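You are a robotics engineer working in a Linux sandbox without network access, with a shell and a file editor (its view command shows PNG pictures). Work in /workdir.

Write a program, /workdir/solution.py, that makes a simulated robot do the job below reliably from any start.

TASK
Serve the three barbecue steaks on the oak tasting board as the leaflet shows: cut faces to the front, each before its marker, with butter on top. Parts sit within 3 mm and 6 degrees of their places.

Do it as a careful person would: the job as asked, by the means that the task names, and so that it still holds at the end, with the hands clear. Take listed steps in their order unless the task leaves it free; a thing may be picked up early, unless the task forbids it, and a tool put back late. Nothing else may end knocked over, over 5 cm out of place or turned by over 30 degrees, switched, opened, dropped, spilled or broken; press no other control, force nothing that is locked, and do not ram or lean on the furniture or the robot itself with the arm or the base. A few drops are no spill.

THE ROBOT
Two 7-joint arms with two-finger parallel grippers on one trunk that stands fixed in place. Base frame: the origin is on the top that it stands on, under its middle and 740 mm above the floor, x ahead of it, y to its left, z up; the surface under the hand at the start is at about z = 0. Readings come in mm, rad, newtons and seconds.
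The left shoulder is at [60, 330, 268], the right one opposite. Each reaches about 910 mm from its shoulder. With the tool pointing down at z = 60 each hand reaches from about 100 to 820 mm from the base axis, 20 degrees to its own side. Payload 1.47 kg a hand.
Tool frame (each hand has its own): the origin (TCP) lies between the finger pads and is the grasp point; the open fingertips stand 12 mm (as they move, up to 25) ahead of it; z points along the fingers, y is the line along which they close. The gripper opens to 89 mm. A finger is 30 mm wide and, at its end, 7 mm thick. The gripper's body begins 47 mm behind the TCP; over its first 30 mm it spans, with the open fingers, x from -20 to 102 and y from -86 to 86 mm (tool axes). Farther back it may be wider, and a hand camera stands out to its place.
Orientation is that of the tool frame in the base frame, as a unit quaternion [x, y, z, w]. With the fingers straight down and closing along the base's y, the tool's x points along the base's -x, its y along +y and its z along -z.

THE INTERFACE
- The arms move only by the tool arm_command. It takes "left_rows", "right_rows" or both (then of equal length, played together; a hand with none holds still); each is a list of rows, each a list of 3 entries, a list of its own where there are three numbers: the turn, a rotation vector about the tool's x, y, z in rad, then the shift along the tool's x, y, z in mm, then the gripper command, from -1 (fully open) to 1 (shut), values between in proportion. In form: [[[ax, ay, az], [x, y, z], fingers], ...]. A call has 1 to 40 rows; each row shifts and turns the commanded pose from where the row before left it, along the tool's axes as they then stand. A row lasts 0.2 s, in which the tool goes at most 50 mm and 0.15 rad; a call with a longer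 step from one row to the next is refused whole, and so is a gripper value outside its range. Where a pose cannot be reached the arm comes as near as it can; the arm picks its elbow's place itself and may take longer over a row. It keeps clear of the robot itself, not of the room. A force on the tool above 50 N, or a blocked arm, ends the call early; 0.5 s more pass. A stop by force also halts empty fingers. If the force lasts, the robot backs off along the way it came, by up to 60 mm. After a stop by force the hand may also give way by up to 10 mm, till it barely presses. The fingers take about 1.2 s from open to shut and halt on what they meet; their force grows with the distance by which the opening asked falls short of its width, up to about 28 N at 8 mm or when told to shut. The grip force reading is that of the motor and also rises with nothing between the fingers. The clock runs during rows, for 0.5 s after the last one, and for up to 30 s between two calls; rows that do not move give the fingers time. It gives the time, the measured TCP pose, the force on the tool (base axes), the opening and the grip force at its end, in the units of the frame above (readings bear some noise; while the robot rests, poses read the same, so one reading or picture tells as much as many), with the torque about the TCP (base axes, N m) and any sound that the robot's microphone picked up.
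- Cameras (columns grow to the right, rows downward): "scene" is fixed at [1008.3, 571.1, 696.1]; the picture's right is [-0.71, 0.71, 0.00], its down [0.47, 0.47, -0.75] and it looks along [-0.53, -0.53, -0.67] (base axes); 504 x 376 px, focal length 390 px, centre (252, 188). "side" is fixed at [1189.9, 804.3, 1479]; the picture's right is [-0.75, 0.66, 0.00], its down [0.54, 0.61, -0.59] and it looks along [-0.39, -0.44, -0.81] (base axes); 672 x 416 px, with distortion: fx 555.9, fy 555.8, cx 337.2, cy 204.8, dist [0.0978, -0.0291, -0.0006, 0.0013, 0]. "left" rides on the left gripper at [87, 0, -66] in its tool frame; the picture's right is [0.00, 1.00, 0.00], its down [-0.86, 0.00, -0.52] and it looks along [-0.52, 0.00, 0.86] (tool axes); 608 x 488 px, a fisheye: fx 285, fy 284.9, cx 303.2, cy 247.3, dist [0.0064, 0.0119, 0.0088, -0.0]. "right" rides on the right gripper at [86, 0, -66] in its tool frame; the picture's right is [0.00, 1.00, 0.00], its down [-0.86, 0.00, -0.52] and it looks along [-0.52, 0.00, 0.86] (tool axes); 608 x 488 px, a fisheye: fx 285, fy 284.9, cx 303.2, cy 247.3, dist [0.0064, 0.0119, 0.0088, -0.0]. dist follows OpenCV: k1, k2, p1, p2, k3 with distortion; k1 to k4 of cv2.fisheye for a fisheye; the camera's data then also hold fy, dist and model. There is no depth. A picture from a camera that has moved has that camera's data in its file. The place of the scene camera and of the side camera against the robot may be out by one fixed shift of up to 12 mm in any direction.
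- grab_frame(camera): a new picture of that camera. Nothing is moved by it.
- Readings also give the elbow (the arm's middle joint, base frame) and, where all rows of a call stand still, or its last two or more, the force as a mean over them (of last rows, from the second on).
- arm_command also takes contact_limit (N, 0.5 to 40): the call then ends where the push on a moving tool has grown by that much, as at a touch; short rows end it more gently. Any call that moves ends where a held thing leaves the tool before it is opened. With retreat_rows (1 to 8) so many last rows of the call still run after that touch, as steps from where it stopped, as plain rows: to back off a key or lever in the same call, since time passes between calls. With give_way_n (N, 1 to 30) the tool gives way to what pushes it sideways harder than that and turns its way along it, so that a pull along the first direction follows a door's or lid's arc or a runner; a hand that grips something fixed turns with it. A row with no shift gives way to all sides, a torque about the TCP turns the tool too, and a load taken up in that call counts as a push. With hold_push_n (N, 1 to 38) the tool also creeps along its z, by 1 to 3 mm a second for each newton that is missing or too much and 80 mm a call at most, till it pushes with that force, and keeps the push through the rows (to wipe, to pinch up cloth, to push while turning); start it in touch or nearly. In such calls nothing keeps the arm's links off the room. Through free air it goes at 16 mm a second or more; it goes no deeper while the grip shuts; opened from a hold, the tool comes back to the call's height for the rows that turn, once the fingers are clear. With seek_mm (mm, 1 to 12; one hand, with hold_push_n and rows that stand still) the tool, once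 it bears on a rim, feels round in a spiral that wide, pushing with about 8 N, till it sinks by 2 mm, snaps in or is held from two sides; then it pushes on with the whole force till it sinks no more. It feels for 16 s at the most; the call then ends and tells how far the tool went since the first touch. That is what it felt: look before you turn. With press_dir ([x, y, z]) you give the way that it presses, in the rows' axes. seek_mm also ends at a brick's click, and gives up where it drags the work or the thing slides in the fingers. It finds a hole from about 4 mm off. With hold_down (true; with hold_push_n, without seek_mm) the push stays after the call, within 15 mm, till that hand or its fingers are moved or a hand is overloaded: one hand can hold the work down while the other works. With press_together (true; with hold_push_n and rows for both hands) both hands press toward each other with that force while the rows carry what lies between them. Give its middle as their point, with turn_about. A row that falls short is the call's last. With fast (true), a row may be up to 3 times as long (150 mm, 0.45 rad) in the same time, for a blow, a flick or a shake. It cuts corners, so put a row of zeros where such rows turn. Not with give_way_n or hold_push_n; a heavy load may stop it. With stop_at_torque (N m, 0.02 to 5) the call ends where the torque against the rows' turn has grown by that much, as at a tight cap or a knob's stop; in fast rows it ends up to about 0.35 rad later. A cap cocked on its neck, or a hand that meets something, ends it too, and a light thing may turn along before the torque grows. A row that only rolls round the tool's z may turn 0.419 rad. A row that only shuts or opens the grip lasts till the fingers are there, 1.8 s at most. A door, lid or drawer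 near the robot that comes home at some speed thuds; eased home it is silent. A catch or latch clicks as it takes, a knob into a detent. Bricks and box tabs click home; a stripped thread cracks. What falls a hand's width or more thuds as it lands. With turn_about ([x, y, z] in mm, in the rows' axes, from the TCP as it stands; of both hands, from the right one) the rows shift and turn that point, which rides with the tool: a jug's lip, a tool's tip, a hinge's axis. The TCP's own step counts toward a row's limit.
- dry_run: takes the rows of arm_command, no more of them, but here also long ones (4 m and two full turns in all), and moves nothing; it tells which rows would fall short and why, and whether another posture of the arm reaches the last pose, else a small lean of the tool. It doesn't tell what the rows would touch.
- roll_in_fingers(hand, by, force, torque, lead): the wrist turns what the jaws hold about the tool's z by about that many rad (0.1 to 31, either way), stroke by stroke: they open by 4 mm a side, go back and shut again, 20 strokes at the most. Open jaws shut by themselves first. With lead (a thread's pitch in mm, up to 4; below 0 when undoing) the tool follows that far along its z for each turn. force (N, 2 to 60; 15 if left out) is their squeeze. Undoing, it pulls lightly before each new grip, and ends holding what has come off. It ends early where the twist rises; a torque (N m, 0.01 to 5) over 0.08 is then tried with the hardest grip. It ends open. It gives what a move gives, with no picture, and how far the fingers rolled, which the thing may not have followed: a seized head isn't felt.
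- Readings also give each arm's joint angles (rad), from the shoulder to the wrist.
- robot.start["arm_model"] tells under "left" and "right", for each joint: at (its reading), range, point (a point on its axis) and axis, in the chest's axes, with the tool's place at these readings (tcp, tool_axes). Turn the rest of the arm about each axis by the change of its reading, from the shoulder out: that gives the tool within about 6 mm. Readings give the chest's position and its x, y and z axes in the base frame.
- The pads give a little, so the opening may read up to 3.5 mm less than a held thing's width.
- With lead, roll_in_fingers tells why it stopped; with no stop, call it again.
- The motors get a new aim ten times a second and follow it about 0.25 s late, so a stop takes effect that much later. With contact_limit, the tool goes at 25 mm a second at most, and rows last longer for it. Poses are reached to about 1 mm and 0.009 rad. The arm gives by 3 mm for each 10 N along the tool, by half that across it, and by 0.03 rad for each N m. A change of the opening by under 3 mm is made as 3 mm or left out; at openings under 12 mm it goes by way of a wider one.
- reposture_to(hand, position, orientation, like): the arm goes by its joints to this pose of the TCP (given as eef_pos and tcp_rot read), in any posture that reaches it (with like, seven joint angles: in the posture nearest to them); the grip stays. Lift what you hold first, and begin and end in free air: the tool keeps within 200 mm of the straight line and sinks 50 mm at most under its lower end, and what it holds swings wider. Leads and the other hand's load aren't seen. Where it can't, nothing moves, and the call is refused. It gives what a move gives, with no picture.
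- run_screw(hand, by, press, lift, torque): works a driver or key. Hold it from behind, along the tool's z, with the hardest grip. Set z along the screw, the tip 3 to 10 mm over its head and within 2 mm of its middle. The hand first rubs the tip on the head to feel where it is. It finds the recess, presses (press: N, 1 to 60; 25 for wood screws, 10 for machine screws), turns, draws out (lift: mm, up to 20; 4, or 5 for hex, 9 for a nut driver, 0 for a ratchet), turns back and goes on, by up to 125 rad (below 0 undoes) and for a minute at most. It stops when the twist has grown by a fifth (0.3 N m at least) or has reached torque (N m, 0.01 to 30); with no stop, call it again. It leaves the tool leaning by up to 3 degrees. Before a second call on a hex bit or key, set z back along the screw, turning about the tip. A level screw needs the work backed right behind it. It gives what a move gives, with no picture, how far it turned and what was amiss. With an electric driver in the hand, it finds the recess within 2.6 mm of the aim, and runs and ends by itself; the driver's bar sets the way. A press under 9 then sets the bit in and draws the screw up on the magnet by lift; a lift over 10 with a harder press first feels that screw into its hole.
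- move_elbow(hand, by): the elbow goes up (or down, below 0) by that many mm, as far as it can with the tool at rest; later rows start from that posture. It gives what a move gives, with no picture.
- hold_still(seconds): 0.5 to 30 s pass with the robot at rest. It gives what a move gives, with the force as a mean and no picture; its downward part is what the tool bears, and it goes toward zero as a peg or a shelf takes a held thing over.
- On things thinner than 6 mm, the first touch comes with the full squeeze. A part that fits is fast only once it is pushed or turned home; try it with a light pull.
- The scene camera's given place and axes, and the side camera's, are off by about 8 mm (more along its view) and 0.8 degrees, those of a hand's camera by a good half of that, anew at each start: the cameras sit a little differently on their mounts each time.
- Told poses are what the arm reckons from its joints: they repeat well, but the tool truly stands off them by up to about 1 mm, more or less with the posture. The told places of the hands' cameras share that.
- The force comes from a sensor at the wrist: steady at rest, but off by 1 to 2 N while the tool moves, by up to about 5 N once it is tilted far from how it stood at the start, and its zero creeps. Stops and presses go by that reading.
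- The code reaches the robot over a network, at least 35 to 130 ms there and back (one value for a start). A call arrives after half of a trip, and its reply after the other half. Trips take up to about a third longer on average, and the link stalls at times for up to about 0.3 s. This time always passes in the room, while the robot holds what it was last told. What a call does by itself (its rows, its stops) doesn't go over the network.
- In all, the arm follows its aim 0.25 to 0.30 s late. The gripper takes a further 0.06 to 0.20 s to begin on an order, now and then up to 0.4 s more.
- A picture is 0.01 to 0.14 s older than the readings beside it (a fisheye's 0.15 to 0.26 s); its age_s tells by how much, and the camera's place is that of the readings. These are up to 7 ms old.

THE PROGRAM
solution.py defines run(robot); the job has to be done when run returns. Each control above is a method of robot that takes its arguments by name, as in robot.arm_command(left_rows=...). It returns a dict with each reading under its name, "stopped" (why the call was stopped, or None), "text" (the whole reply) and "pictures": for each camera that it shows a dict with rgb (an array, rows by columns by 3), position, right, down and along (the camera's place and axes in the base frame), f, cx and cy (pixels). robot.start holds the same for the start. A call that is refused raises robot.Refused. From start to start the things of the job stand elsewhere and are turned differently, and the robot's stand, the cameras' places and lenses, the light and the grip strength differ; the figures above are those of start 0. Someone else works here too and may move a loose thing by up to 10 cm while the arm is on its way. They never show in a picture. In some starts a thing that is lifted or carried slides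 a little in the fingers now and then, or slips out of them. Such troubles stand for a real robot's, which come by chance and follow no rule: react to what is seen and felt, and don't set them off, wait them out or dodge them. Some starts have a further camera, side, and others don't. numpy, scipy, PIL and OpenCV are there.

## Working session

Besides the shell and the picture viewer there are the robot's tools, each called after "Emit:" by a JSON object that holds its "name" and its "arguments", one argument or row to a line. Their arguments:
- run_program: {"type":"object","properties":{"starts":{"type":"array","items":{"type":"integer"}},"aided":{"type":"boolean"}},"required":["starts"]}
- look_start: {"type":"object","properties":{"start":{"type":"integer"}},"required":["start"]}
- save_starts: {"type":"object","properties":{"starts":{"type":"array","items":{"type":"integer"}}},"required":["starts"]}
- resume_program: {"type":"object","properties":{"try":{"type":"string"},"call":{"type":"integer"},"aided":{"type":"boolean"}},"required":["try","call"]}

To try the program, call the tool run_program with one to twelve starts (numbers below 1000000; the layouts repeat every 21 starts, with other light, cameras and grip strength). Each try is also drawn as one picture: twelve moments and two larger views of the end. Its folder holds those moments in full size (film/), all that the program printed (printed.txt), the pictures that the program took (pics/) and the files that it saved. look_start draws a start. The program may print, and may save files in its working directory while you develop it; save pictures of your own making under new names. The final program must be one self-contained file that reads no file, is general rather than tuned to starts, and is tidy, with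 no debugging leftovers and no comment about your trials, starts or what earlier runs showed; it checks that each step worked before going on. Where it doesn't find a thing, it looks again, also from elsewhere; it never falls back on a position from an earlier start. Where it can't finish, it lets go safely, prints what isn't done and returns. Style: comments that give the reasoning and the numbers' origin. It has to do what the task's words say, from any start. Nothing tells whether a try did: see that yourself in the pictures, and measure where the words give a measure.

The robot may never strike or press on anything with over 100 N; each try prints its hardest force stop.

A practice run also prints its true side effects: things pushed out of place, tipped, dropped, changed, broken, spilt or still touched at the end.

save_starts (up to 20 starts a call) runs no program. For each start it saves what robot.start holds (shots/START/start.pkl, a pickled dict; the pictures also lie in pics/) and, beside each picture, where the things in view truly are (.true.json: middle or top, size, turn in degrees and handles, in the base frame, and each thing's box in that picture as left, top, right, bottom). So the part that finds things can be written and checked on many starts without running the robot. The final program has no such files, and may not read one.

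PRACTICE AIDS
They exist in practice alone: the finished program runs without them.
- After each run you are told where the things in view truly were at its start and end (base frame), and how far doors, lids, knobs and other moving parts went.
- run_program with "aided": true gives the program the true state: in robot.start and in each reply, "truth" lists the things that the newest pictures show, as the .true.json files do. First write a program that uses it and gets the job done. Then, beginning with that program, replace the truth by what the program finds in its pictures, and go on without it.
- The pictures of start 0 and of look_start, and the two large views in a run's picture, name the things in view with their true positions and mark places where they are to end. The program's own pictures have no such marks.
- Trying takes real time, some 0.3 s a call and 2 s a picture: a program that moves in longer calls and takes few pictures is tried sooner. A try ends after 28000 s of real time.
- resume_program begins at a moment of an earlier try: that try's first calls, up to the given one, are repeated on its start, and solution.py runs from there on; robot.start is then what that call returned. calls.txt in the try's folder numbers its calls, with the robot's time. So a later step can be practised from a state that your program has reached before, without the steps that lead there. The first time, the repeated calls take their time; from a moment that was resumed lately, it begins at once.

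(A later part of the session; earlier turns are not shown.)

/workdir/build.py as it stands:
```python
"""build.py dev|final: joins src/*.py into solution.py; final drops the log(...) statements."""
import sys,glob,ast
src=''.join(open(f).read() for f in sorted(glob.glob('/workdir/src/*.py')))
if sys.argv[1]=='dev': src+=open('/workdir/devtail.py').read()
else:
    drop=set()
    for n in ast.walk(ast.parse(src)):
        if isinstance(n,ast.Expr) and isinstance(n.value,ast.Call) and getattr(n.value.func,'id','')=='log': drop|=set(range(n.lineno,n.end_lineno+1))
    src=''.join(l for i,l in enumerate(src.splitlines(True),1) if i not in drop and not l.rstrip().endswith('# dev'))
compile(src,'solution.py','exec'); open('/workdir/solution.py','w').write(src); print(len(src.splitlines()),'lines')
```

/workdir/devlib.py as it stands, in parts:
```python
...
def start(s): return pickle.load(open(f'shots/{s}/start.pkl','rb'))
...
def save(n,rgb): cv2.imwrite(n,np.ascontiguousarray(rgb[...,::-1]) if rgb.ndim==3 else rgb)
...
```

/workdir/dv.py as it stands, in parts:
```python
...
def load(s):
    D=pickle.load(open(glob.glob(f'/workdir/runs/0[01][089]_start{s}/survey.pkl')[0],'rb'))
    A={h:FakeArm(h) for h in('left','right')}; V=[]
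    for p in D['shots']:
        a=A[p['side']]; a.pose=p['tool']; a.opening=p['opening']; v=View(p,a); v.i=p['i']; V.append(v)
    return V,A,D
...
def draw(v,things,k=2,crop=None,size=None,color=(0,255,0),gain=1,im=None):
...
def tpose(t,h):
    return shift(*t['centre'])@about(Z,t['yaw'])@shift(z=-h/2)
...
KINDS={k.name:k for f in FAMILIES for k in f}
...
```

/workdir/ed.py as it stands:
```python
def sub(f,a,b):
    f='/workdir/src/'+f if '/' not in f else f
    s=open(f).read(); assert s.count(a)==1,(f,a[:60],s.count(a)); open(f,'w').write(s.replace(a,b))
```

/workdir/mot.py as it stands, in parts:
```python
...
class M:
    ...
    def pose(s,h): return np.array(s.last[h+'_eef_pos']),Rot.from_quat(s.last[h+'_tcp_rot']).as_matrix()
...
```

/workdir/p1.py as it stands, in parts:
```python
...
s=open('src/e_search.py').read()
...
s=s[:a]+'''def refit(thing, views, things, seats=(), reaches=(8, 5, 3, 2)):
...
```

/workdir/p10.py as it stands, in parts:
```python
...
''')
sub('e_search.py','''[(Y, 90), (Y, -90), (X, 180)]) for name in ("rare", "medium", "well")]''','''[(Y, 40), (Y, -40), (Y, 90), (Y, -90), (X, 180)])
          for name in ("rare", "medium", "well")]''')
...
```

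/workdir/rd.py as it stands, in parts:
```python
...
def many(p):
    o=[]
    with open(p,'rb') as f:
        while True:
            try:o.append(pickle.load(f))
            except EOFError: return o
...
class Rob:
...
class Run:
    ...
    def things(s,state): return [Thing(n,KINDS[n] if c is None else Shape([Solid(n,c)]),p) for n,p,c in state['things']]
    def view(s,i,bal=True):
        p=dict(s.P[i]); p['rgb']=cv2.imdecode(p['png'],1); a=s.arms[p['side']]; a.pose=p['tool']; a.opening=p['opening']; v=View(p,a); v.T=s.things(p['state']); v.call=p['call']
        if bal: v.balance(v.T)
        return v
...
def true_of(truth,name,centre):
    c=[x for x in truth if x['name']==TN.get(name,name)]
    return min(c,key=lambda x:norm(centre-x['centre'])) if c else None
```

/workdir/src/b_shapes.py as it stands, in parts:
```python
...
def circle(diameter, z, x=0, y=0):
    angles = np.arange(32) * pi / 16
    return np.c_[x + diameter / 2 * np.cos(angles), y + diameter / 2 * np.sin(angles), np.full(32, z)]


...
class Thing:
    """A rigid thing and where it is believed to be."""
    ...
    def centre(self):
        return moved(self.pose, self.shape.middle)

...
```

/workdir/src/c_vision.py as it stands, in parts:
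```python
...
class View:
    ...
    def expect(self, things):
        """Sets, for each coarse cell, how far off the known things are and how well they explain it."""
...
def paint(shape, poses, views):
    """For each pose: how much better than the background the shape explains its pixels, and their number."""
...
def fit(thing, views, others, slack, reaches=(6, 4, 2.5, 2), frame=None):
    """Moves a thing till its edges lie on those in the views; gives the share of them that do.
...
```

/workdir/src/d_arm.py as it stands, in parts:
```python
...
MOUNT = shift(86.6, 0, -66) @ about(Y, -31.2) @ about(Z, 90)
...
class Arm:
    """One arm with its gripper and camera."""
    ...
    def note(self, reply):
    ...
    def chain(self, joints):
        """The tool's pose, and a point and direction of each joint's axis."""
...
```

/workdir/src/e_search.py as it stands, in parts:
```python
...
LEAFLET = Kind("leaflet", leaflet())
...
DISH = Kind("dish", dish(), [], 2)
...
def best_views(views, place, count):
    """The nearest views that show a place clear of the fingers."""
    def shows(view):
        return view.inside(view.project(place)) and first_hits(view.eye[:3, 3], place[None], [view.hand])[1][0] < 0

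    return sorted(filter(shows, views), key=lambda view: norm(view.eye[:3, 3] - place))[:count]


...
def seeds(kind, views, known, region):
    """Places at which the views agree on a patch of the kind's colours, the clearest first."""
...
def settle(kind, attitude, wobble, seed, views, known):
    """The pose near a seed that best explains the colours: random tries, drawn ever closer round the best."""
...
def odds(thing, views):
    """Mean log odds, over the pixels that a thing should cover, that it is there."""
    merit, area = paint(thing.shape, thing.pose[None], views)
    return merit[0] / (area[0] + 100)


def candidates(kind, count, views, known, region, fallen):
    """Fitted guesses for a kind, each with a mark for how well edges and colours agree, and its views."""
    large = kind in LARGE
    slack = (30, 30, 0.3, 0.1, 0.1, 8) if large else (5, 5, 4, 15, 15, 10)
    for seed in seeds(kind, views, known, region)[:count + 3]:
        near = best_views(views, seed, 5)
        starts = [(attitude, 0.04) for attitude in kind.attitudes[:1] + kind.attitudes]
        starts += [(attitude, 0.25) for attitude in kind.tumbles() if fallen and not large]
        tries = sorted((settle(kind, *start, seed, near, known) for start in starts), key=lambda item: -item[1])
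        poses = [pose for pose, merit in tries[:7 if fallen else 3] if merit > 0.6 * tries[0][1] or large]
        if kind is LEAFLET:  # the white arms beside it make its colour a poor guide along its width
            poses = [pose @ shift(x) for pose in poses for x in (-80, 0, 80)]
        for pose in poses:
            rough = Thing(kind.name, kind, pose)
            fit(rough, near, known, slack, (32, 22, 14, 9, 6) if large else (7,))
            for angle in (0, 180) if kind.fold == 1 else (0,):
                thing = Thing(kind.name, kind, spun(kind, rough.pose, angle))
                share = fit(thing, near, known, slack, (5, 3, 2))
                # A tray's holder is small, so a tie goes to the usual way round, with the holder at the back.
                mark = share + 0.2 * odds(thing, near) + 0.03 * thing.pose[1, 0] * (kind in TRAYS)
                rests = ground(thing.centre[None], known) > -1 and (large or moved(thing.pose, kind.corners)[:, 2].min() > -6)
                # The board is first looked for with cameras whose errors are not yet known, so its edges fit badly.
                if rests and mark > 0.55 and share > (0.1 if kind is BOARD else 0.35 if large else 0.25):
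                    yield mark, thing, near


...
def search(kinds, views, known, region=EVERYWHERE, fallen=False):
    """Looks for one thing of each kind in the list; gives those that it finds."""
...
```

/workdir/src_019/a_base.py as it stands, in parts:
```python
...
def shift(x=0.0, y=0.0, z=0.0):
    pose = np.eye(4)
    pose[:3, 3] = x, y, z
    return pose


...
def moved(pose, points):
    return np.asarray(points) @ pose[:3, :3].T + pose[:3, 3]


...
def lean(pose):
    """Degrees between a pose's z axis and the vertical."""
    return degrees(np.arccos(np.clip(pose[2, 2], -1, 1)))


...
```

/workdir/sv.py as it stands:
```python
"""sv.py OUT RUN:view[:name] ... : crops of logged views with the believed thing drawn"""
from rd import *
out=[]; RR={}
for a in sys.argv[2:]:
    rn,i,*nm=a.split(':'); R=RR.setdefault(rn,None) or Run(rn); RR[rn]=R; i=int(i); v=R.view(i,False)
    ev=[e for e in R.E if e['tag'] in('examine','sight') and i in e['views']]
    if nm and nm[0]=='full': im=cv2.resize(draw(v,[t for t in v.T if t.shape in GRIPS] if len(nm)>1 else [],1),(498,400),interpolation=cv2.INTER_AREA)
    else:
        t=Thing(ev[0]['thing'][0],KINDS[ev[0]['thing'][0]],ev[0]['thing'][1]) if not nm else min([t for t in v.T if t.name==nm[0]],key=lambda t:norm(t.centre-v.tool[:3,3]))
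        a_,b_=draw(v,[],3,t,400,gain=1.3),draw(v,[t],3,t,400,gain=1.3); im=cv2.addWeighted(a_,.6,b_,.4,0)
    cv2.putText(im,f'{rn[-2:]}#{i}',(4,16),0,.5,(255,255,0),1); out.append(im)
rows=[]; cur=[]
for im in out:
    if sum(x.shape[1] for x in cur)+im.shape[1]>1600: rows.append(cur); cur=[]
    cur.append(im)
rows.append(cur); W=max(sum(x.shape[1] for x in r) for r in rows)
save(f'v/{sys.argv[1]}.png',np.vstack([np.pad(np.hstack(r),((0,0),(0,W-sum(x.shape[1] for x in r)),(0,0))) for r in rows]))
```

```bash
cd /workdir && cat > t48.py <<'EOF'
"""drops and what followed: RUN..."""
from rd import *
for d in sorted(sum([glob.glob(f'runs/{a}*') for a in sys.argv[1:]],[])):
    E=many(d+'/events.pkl'); s=''; on=False
    for e in E:
        if e['tag']=='inject' or e['tag']=='trouble' and 'slipped' in e['text'] and not on: on=True
        if e['tag']=='trouble' and 'inject' not in e['text'] and 'slipped' not in e['text']: s+=f" !{e['call']}:{e['text'][4:]}"
        if e['tag']=='find' and len(e['views'])<16:
            s+=f"\n  {e['call']} "+' '.join(f"{n} l{lean(p):.0f} z{moved(p,KINDS[n].middle)[2]:.0f}"+(lambda t:f" (true l{t['tilt']} d{norm(t['centre']-moved(p,KINDS[n].middle)):.0f})" if t else '')(true_of(e['truth'],n,p[:3,3])) for n,p in e['found'])+(f" LOST{e['lost']}" if e['lost'] else '')+':'; last=[n for n,p in e['found']]+e['lost']
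        if e['tag']=='route': rt=e
        if e['tag']=='grip' and s and (rt['thing'][0] in last or not rt['direct']): s+=f" [{rt['thing'][0][:4]} w{rt['width']} {180-lean(rt['tool']):.0f}/{180-lean(rt['to']):.0f}{'' if rt['direct'] else ' aside'} {e['opening']:.1f}/{e['squeeze']:.0f}N]"
    print(d[5:],s)
EOF
python t48.py 022
```

```text
022_start223 
  263 rare steak l155 z40 (true l153 d1): [rare w73 18/45 aside 72.0/3N] [rare w73 45/5 aside 71.7/4N] [rare w44 0/0 43.5/4N]
  422 medium steak l1 z37 (true l0 d0): [medi w44 0/0 43.2/5N]
  530 well steak l0 z34 (true l0 d1): [well w44 0/0 43.5/3N]
022_start224 
  192 rare steak l17 z35 (true l0 d1):
  265 medium steak l2 z38 (true l0 d1): [medi w44 4/0 43.2/6N]
  346  LOST['well steak']: [well w44 2/0 43.2/6N]
```

```bash
cd /workdir && awk '$1>=325 && $1<=430' runs/022_start224/log.txt | grep -v "board share" | cut -c1-230; python - <<'EOF'
from rd import *
R=Run('022_start224'); e=[e for e in R.E if e['tag']=='find' and e['call']==346][0]; print(true_of(e['truth'],'well steak',np.zeros(3)),e['views'])
T=R.things(e['state']); V=[R.view(i) for i in e['views']]; k=KINDS['well steak']; t=true_of(e['truth'],'well steak',np.zeros(3)); c=np.array(t['centre'])
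for v in V: v.expect(T)
print([s.round() for s in seeds(k,V,T,(c[:2]-200,c[:2]+200))[:6]])
g=Thing(k.name,k,tpose(t,29)); print(len(best_views(V,c,5)),fit(g,best_views(V,c,5),T,(5,5,4,15,15,10),(5,3,2)),odds(g,V))
for _ in range(3): print([(f.centre.round(),round(lean(f.pose))) for f in search([k],V,T,(c[:2]-200,c[:2]+200),True)])
EOF
```

```text
331 578s inject thing=well steak@([504.3 132.0 99.8][44.7 -19.1 128.2])
331 578s trouble text=injected drop opening=41.20 thing=well steak@([504.3 132.0 99.8][44.7 -19.1 128.2])
334 582s trouble text=the well steak slipped out of the fingers
346 600s find found=[] lost=[well steak] views=[#63, #64, #65, #66]
400 686s find found=[well steak@([511.6 179.1 22.9][0.7 -0.2 72.8])] lost=[] views=[#67, #68, #69, #70, #71, #72, #73, #74, #75, #76, #77, #78, #79, #80, #81, #82]
419 728s review thing=dish share=0.85 distance=0.54 angle=0.20 views=[#83, #84, #85, #86]
419 728s review thing=dish share=0.77 distance=0.44 angle=0.09 views=[#83, #84, #85, #86]
419 728s review thing=dish share=0.69 distance=0.22 angle=0.21 views=[#83, #84, #85, #86]
419 728s review thing=rare steak share=0.44 distance=0.78 angle=0.13 views=[#83, #84, #85, #86]
419 728s review thing=medium steak share=0.46 distance=0.58 angle=0.77 views=[#83, #84, #85, #86]
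419 728s review thing=well steak share=0.54 distance=0.23 angle=0.11 views=[#83, #84, #85, #86]
419 728s route thing=well steak@([511.9 179.4 22.6][0.5 -0.4 72.8]) cost=0.57 arm=left tool=([511.9 179.0 61.6][-177.4 26.8 0.2]) to=([501.6 78.4 58.9][179.9 -2.7 0.3]) width=44 direct=True
425 737s examine thing=well steak@([511.1 178.3 23.5][2.0 0.1 73.1]) marks=[0.62] odds=[1.76, -0.28] change=[1.01, 1.40] at=([138.7 5.3 23.3][1.5 -1.3 -15.1]) views=[#87, #88] names=[-0.09, -0.09, 0.49]
425 737s route thing=well steak@([511.1 178.3 23.5][2.0 0.1 73.1]) cost=-0.90 arm=left tool=([511.9 177.3 62.4][-176.8 26.2 2.2]) to=([501.3 77.9 59.2][179.9 -2.7 -0.0]) width=44 direct=True
428 747s grip thing=well steak@([511.1 178.3 23.5][2.0 0.1 73.1]) miss=[-0.0 0.1 -0.3] opening=43.20 squeeze=5.70 force=[-0.5 0.4 0.8]
{'name': 'well done steak', 'centre': [511.0, 179.0, 37.0], 'size': [44.0, 73.0, 29.0], 'yaw': 73.0, 'tilt': 0, 'foot_top_z': [22.0, 51.0]} [63, 64, 65, 66]
[array([495., 191.,  35.]), array([535., 135.,  28.]), array([491., 151.,  28.]), array([479.,  43.,  28.]), array([527.,  43.,  28.]), array([443., 179.,  28.])]
4 0.5561146542703927 1.3770385258673994
[]
[]
[(array([495., 169.,  33.]), 13)]
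```

```bash
cd /workdir && python - <<'EOF'
from rd import *
R=Run('022_start224'); e=[e for e in R.E if e['tag']=='find' and e['call']==346][0]
T=R.things(e['state']); V=[R.view(i) for i in e['views']]; k=KINDS['well steak']; t=true_of(e['truth'],'well steak',np.zeros(3)); c=np.array(t['centre'])
for v in V: v.expect(T)
g=Thing(k.name,k,tpose(t,29)); print('true merit',paint(k,g.pose[None],V),[round(odds(g,[v]),2) for v in V])
seed=seeds(k,V,T,(c[:2]-200,c[:2]+200))[0]
for a in k.attitudes[:1]*4+k.attitudes[1:]:
    p,m=settle(k,a,.04,seed,V,T); r=Thing(k.name,k,p); s=f'{m:.0f} {(r.centre-c).round()} y{degrees(atan2(p[1,1],p[0,1]))-90:.0f} l{lean(p):.0f}'; fit(r,V,T,(5,5,4,15,15,10),(7,)); sh=fit(r,V,T,(5,5,4,15,15,10),(5,3,2)); print(s,'->',(r.centre-c).round(),round(sh,2),round(odds(r,V),2))
save('v/ws1.png',np.hstack([cv2.addWeighted(draw(v,[],3,Thing('x',DISH,g.pose@shift(z=5)),400),.7,draw(v,[g],3,Thing('x',DISH,g.pose@shift(z=5)),400),.3,0) for v in V]))
EOF
```

```text
true merit (array([22636.16]), array([16454.26])) [np.float64(1.08), np.float64(1.88), np.float64(0.54), np.float64(1.71)]
27198 [ -9. -10.   0.] y6 l2 -> [-12. -11.   3.] 0.21 1.38
27327 [-11. -10.   1.] y12 l2 -> [-12. -11.  -0.] 0.21 1.47
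27154 [-11.  -7.  -3.] y-1 l3 -> [-12. -11.   2.] 0.2 1.42
27670 [-12.  -6.  -2.] y3 l6 -> [-12. -11.   3.] 0.21 1.41
25920 [-12.  -6.  -8.] y0 l38 -> [-12. -12.   3.] 0.22 1.48
27187 [-13.  -8.   9.] y-0 l42 -> [-12. -13.   9.] 0.22 1.5
23001 [-4. -3.  6.] y55 l90 -> [-1. -3.  6.] 0.19 1.56
19074 [ -6. -12.  -5.] y29 l91 -> [-10.  -8.  -6.] 0.16 1.69
24581 [ -2. -11.  -2.] y-151 l175 -> [-1. -7. -1.] 0.13 1.28
```

View /workdir/v/ws1.png

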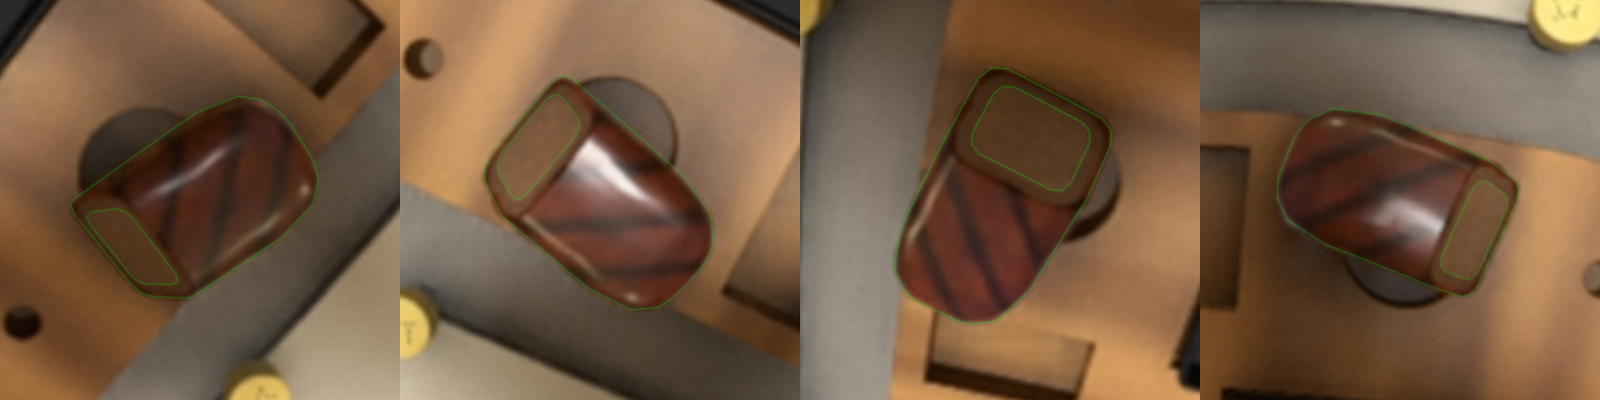

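```bash
cd /workdir && python - <<'EOF'
from ed import sub
sub('e_search.py','''        if kind is LEAFLET:  # the white''','''        if fallen and not large:  # a shadow or a dark pocket beside it may have drawn the colours' guess aside
            poses += [shift(*step) @ pose for pose in poses[:1] for step in circle(24, 0)[::4]]
        if kind is LEAFLET:  # the white''')
EOF
python - <<'EOF'
from rd import *
R=Run('022_start224'); e=[e for e in R.E if e['tag']=='find' and e['call']==346][0]
T=R.things(e['state']); V=[R.view(i) for i in e['views']]; k=KINDS['well steak']; t=true_of(e['truth'],'well steak',np.zeros(3)); c=np.array(t['centre'])
for _ in range(5): t0=time.time(); print([((f.centre-c).round(),round(lean(f.pose))) for f in search([k],V,T,(c[:2]-200,c[:2]+200),True)],round(time.time()-t0))
EOF
python build.py dev; echo '{"only":["steak","dish","butter","marker"],"drop":["butter","butter","rare marker","well marker","medium marker"],"at":[0.6,1.0],"tilt":[0,35],"lift":10}' > drop.json
```

```text
[] 12
[(array([-14., -13.,   4.]), 35)] 12
[(array([-16., -10.,  -4.]), 13)] 13
[] 13
[] 13
2016 lines
```

Emit:
{"name": "run_program", "arguments": {
  "starts": [226,229],
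  "aided": true
}}

```text
start 226: the program ran to its end; ended at 2060 s after 1229 calls; force stops 0; side effects: none; picture: runs/023_start226/film.png
truly, at the start (base frame, mm): oak tasting board middle [475.0, -57.0, 11.0], turned 87.0 degrees; cast iron dish middle [522.0, -487.0, 18.0], turned 10.0 degrees; rare steak middle [562.0, 260.0, 24.0], turned 88.0 degrees; herb butter round middle [653.0, 403.0, 7.0], turned -152.0 degrees; rare marker middle [415.0, -290.0, 43.0], turned 90.0 degrees; barbecue sauce dip middle [630.0, -385.0, 25.0], turned 140.0 degrees; cast iron dish middle [512.0, -370.0, 18.0], turned 90.0 degrees; medium steak middle [564.0, 340.0, 24.0], turned 88.0 degrees; herb butter round middle [353.0, 316.0, 7.0], turned -48.0 degrees; medium marker middle [415.0, -450.0, 43.0], turned 90.0 degrees; chili flakes dip middle [627.0, -303.0, 25.0], turned -58.0 degrees; cast iron dish middle [512.0, -290.0, 18.0], turned 90.0 degrees; well done steak middle [531.0, 166.0, 24.0], turned -57.0 degrees; herb butter round middle [688.0, 301.0, 16.0], turned 150.0 degrees; well done marker middle [415.0, -370.0, 43.0], turned 90.0 degrees; horseradish dip middle [688.0, -505.0, 20.0], turned 66.0 degrees
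truly, at the end (base frame, mm): oak tasting board middle [475.0, -57.0, 11.0], turned 87.0 degrees; cast iron dish middle [465.0, -18.0, 24.0], turned 87.0 degrees; rare steak middle [457.0, -178.0, 34.0], turned 87.0 degrees; herb butter round middle [453.0, -179.0, 55.0], turned 26.0 degrees; rare marker middle [381.0, -175.0, 38.0], turned -93.0 degrees; barbecue sauce dip middle [630.0, -385.0, 25.0], turned 140.0 degrees; cast iron dish middle [461.0, -98.0, 24.0], turned 87.0 degrees; medium steak middle [460.0, -98.0, 34.0], turned 87.0 degrees; herb butter round middle [455.0, -98.0, 55.0], turned -94.0 degrees; medium marker middle [378.0, -130.0, 24.0], turned -71.0 degrees; chili flakes dip middle [627.0, -303.0, 25.0], turned -58.0 degrees; cast iron dish middle [458.0, -179.0, 24.0], turned 87.0 degrees; well done steak middle [465.0, -19.0, 34.0], turned 87.0 degrees; herb butter round middle [461.0, -17.0, 55.0], turned 78.0 degrees; well done marker middle [389.0, -16.0, 38.0], turned -93.0 degrees; horseradish dip middle [688.0, -505.0, 20.0], turned 66.0 degrees
the butter slipped out of the fingers
the butter slipped out of the fingers
the rare marker slipped out of the fingers
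the butter is not where it was
the medium marker slipped out of the fingers
there is no way to move the medium marker
the well marker slipped out of the fingers
the fingers did not close on the well marker
there is no way to move the medium marker
there is no way to move the medium marker
there is no way to move the medium marker
there is no way to move the medium marker
there is no way to move the medium marker
there is no way to move the medium marker
there is no way to move the medium marker
Not in place: medium marker
real 1108s cpu 250s sim 2060s calls 1229 pics 222

start 229: the program ran to its end; ended at 1993 s after 1253 calls; force stops 0; side effects: none; picture: runs/023_start229/film.png
truly, at the start (base frame, mm): oak tasting board middle [501.0, -10.0, 11.0], turned 89.0 degrees; cast iron dish middle [504.0, -480.0, 14.0], turned 5.0 degrees; rare steak middle [550.0, 320.0, 24.0], turned 90.0 degrees; herb butter round middle [640.0, 240.0, 16.0], turned 90.0 degrees; rare marker middle [415.0, -246.0, 43.0], turned 92.0 degrees; barbecue sauce dip middle [628.0, -319.0, 25.0], turned 92.0 degrees; cast iron dish middle [497.0, -355.0, 18.0], turned -27.0 degrees; medium steak middle [550.0, 400.0, 24.0], turned 90.0 degrees; herb butter round middle [414.0, 324.0, 16.0], turned -109.0 degrees; medium marker middle [421.0, -406.0, 43.0], turned 92.0 degrees; chili flakes dip middle [625.0, -239.0, 25.0], turned 92.0 degrees; cast iron dish middle [512.0, -243.0, 18.0], turned 92.0 degrees; well done steak middle [538.0, 220.0, 24.0], turned -53.0 degrees; herb butter round middle [469.0, 404.0, 16.0], turned 25.0 degrees; well done marker middle [418.0, -326.0, 43.0], turned 92.0 degrees; horseradish dip middle [603.0, -414.0, 25.0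], turned -16.0 degrees
truly, at the end (base frame, mm): oak tasting board middle [496.0, -19.0, 11.0], turned 89.0 degrees; cast iron dish middle [484.0, -60.0, 24.0], turned 89.0 degrees; rare steak middle [482.0, -141.0, 34.0], turned 89.0 degrees; herb butter round middle [480.0, -61.0, 55.0], turned 54.0 degrees; rare marker middle [441.0, -190.0, 17.0], turned 107.0 degrees; barbecue sauce dip middle [628.0, -319.0, 25.0], turned 92.0 degrees; cast iron dish middle [485.0, 20.0, 24.0], turned -91.0 degrees; medium steak middle [484.0, -62.0, 34.0], turned 89.0 degrees; herb butter round middle [480.0, 18.0, 55.0], turned -7.0 degrees; medium marker middle [505.0, -514.0, 2.0], turned -30.0 degrees; chili flakes dip middle [625.0, -239.0, 25.0], turned 92.0 degrees; cast iron dish middle [483.0, -140.0, 24.0], turned 89.0 degrees; well done steak middle [486.0, 19.0, 34.0], turned 89.0 degrees; herb butter round middle [477.0, -142.0, 55.0], turned 3.0 degrees; well done marker middle [413.0, 20.0, 38.0], turned -91.0 degrees; horseradish dip middle [603.0, -414.0, 25.0], turned -16.0 degrees
measured one
there is no way to move the rare marker
the right arm stopped in row 4 (right hand): the arm was blocked; the commanded pose is now the measured one
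the right arm stopped in row 4 (right hand): the arm was blocked (hand on something outside); the commanded pose is now the measured one
the right arm stopped in row 3 (right hand): the arm was blocked; the commanded pose is now the measured one
the right arm stopped in row 4 (right hand): the arm was blocked; the commanded pose is now the measured one
the right arm stopped in row 4 (right hand): the arm was blocked; the commanded pose is now the measured one
there is no way to move the rare marker
the right arm stopped in row 3 (right hand): the arm was blocked; the commanded pose is now the measured one
the right arm stopped in row 4 (right hand): the arm was blocked; the commanded pose is now the measured one
the right arm stopped in row 4 (right hand): the arm was blocked; the commanded pose is now the measured one
the right arm stopped in row 3 (right hand): the arm was blocked; the commanded pose is now the measured one
the right arm stopped in row 3 (right hand): the arm was blocked; the commanded pose is now the measured one
there is no way to move the rare marker
the right arm stopped in row 4 (right hand): the arm was blocked; the commanded pose is now the measured one
the right arm stopped in row 2 (right hand): the arm was blocked; the commanded pose is now the measured one
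the right arm stopped in row 4 (right hand): the arm was blocked; the commanded pose is now the measured one
the right arm stopped in row 3 (right hand): the arm was blocked; the commanded pose is now the measured one
the right arm stopped in row 3 (right hand): the arm was blocked; the commanded pose is now the measured one
there is no way to move the rare marker
the right arm stopped in row 4 (right hand): the arm was blocked (hand on something outside); the commanded pose is now the measured one
the right arm stopped in row 4 (right hand): the arm was blocked; the commanded pose is now the measured one
the right arm stopped in row 4 (right hand): the arm was blocked; the commanded pose is now the measured one
the right arm stopped in row 4 (right hand): the arm was blocked; the commanded pose is now the measured one
the right arm stopped in row 4 (right hand): the arm was blocked; the commanded pose is now the measured one
Not in place: rare marker, medium marker
real 1130s cpu 313s sim 1993s calls 1253 pics 197
```

```bash
cd /workdir && python t48.py 023 | cut -c1-700 | sed 's/stopped in row . (right hand): the arm was blocked; the commanded pose is now the measured one/BLK/g'; grep -n "REPLY" runs/023_start229/log.txt | head -3 | cut -c1-200;  grep -B6 -m1 "REPLY" runs/023_start229/log.txt | cut -c1-250
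```

```text
023_start226 
  336 butter l33 z34 (true l34 d0): [butt w24 0/0 22.7/4N]
  395 butter l139 z26 (true l142 d1): [butt w24 0/0 22.7/4N] [butt w24 32/0 22.3/3N] [butt w24 20/15 22.7/4N]
  580 rare marker l63 z38 (true l64 d0): [rare w44 2/0 aside 43.2/5N] [rare w24 0/0 aside 24.1/27N] [rare w46 0/0 aside 46.1/28N] [rare w46 60/30 46.1/27N] !770:butter is not where it was
  782  LOST['butter']: [butt w24 2/0 aside 22.7/4N] [butt w24 0/0 22.7/4N]
  992 medium marker l89 z25 (true l90 d2): !1013:e is no way to move the medium marker
  1047 well marker l97 z28 (true l96 d2): [well w46 8/0 aside 38.9/1N] !1080:fingers did not close on the well marker [well w24 10/0 aside 24.1/26N] [well w46 60/30 46.1/28N] !1176:e is no way to move the medium marker !1188:e is no way to move the medium marker !1188:e is no way to move the medium marker !1200:e is no way to move the medium marker !1200:e is no way to move the medium marker !1212:e is no way to move the medium marker !1212:e is no way to move the medium marker
023_start229  !159:dish did not go down to its place !188:rare steak is not where it was
  202 rare steak l0 z23 (true l0 d1): [rare w44 0/0 43.2/6N]
  354 butter l39 z34 (true l137 d1): [butt w24 0/0 22.8/4N]
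  416 butter l144 z34 (true l37 d1): [butt w24 15/15 22.4/4N] [butt w24 37/0 22.8/4N] [butt w24 35/0 22.8/4N]
  594 rare marker l80 z17 (true l81 d0): !618:e is no way to move the rare marker
  656 medium marker l91 z24 (true l90 d1): [medi w46 1/0 aside 46.0/20N] !717:right arm BLK !727:right arm BLK !737:right arm BLK !747:right arm BLK
  782 well marker l121 z18 (true l121 d1): [well w46 1/30 aside 46.0/22N] [well w46 60/30 46.0/21N] !885:e is no way to move the rare marker !895:right arm BLK !899:right arm stopped in row 9 (right hand): the arm was blocked (hand on something outside); the commanded pose is now the measured one !903:right arm BLK !907:right arm BLK !911:right arm stopped in row 9 (right hand): the arm was blocked; the commanded pose is no
221:717 REPLY stopped in row 4 (right hand): the arm was blocked; the commanded pose is now the measured one []
224:727 REPLY stopped in row 3 (right hand): the arm was blocked; the commanded pose is now the measured one []
227:737 REPLY stopped in row 3 (right hand): the arm was blocked; the commanded pose is now the measured one []
687 1105s grip thing=medium marker@([419.2 -136.3 23.2][40.3 -101.3 -103.1]) miss=[0.0 -0.5 1.5] opening=46.00 squeeze=20.50 force=[0.8 0.4 2.0]
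695 1118s sight thing=medium marker@([512.9 -500.1 17.3][-29.7 -110.7 110.4]) marks=[0.52, 0.52] slid=[0.0 -0.0 0.9] sideways=False held=([52.0 0.0 21.6][69.2 -69.2 -69.3]) views=[#120]
701 1124s lower miss=[-0.1 -0.3 5.7] depth=0
702 1126s felt left=-0.28 force=[-0.6 0.6 -0.1] stopped=True
710 1134s examine thing=medium marker@([521.2 -486.8 2.0][-29.8 -110.3 110.3]) marks=[1.20, 1.19] odds=[2.61, 2.64] change=[0.58, 0.21] at=([-465.9 -35.1 1.5][-80.4 -47.7 47.5]) views=[#121, #122] names=[-1.05, 2.65, -1.46]
710 1134s route thing=medium marker@([521.2 -486.8 2.0][-29.8 -110.3 110.3]) cost=9.06 arm=right tool=([488.7 -542.6 26.6][-117.2 -67.4 -67.6]) to=([435.0 -60.6 70.4][-173.6 2.2 46.1]) width=46 direct=True
717 REPLY stopped in row 4 (right hand): the arm was blocked; the commanded pose is now the measured one []
```

View /workdir/runs/023_start229/film.png

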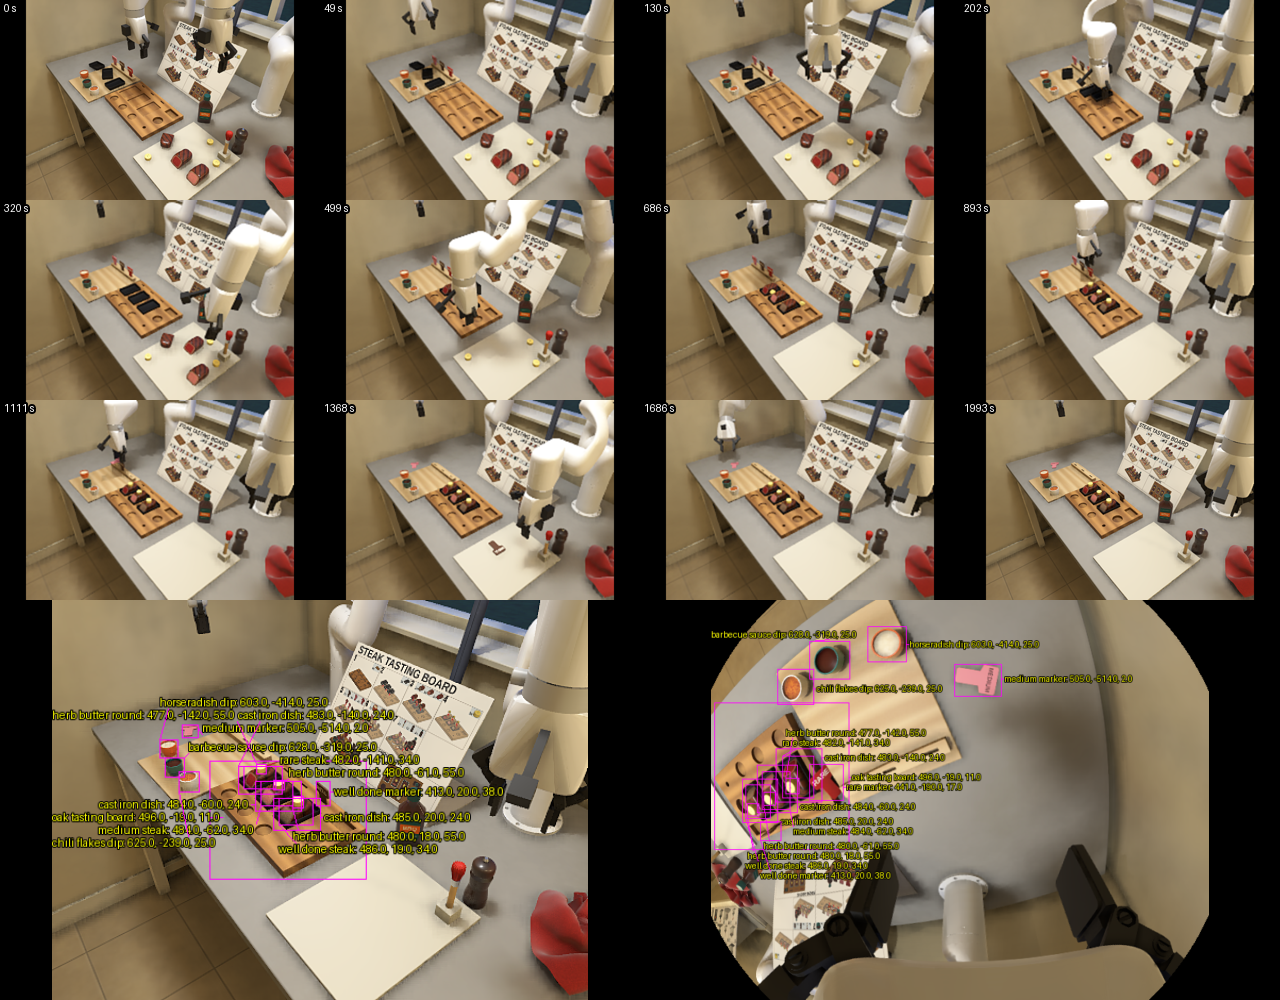

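```bash
cd /workdir && python - <<'EOF'
from rd import *
for d in sorted(glob.glob('runs/01[67]*')+glob.glob('runs/02[123]*')):
    e=many(d+'/events.pkl')[0]; c=[c for n,p,c in e['state']['things'] if n=='table'][0]; print(d[9:],c.min(0)[:2].round(),c.max(0)[:2].round(),end=' | ')
R=Run('023_start229'); a=R.arms['right']; print()
for i in(716,726,736,898):
    n,kw,r=R.C[i]; a.note(r); _,p,_=a.chain(a.joints); print(r['stopped'][18:70],'tcp',a.pose[:3,3].round(),'elbow',p[2].round(),'wrist',p[4].round(),p[5].round(),p[6].round(),'cam',(a.pose@MOUNT)[:3,3].round())
for r,n in(('023_start229','rare marker'),('023_start226','medium marker')):
    print([e['views'] for e in Run(r).E if e['tag']=='examine' and e['thing'][0]==n][-1])
EOF
```

```text
start15 [   0. -738.] [732. 708.] | start4 [   0. -750.] [726. 726.] | start7 [   0. -720.] [726. 714.] | start8 [   0. -738.] [726. 714.] | start12 [   0. -762.] [720. 714.] | start17 [   0. -726.] [726. 708.] | start2 [   0. -726.] [732. 714.] | start20 [   0. -750.] [726. 714.] | start5 [   0. -834.] [732. 618.] | start6 [   0. -756.] [726. 702.] | start220 [   0. -726.] [732. 726.] | start221 [   0. -720.] [726. 708.] | start223 [   0. -738.] [726. 702.] | start224 [   0. -690.] [678. 768.] | start226 [   0. -774.] [720. 654.] | start229 [   0. -750.] [726. 708.] | 
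right hand): the arm was blocked; the commanded pose tcp [ 509. -550.   98.] elbow [ 177. -391.  529.] wrist [ 397. -648.  309.] [ 397. -648.  309.] [ 456. -645.  201.] cam [ 514. -539.  206.]
right hand): the arm was blocked; the commanded pose tcp [ 506. -565.  105.] elbow [ 174. -383.  533.] wrist [ 399. -646.  326.] [ 399. -646.  326.] [ 457. -651.  217.] cam [ 517. -547.  211.]
right hand): the arm was blocked; the commanded pose tcp [ 506. -566.  105.] elbow [ 171. -384.  533.] wrist [ 397. -645.  325.] [ 397. -645.  325.] [ 455. -651.  217.] cam [ 515. -547.  212.]
right hand): the arm was blocked (hand on something  tcp [ 508. -560.  106.] elbow [ 141. -419.  535.] wrist [ 393. -647.  320.] [ 393. -647.  320.] [ 458. -649.  215.] cam [ 516. -544.  213.]
[105, 106, 107]
[174, 175, 176]
```

```bash
cd /workdir && python sv.py mk9 023_start229:105 023_start229:106 023_start229:107 023_start229:107:full 023_start226:174 023_start226:175 023_start226:176:full && python - <<'EOF'
from rd import *
for d in sorted(glob.glob('runs/01[67]*')+glob.glob('runs/02[123]*')):
    C=many(d+'/calls.pkl'); start=pickle.load(open(d+'/start.pkl','rb')); E=many(d+'/events.pkl'); c=[c for n,p,c in E[0]['state']['things'] if n=='table'][0]; s=''
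    for h in('left','right'):
        a=Arm(Rob(start),h); Ys=[]
        for n,kw,r in C:
            if h+'_joint angles' in r: p=a.chain(np.array(r[h+'_joint angles']))[1]; Ys.append(max(a.sign*p[k,1] for k in(2,4,6)))
        s+=f' {h[0]} {max(Ys[:70]):.0f}/{max(Ys[70:]):.0f}'
    print(d[9:],c[:,1].min().round(),c[:,1].max().round(),s,end=' |')
EOF
```

```text
start15 -738.0 708.0  l 473/471 r 474/530 |start4 -750.0 726.0  l 473/471 r 473/541 |start7 -720.0 714.0  l 473/474 r 474/485 |start8 -738.0 714.0  l 527/683 r 474/482 |start12 -762.0 714.0  l 473/675 r 473/540 |start17 -726.0 708.0  l 473/682 r 485/535 |start2 -726.0 714.0  l 473/471 r 501/493 |start20 -750.0 714.0  l 473/471 r 473/500 |start5 -834.0 618.0  l 473/471 r 473/576 |start6 -756.0 702.0  l 473/535 r 474/574 |start220 -726.0 726.0  l 473/471 r 483/630 |start221 -720.0 708.0  l 473/472 r 473/590 |start223 -738.0 702.0  l 473/471 r 474/635 |start224 -690.0 768.0  l 474/534 r 473/471 |start226 -774.0 654.0  l 473/472 r 474/596 |start229 -750.0 708.0  l 474/476 r 473/653 |
```

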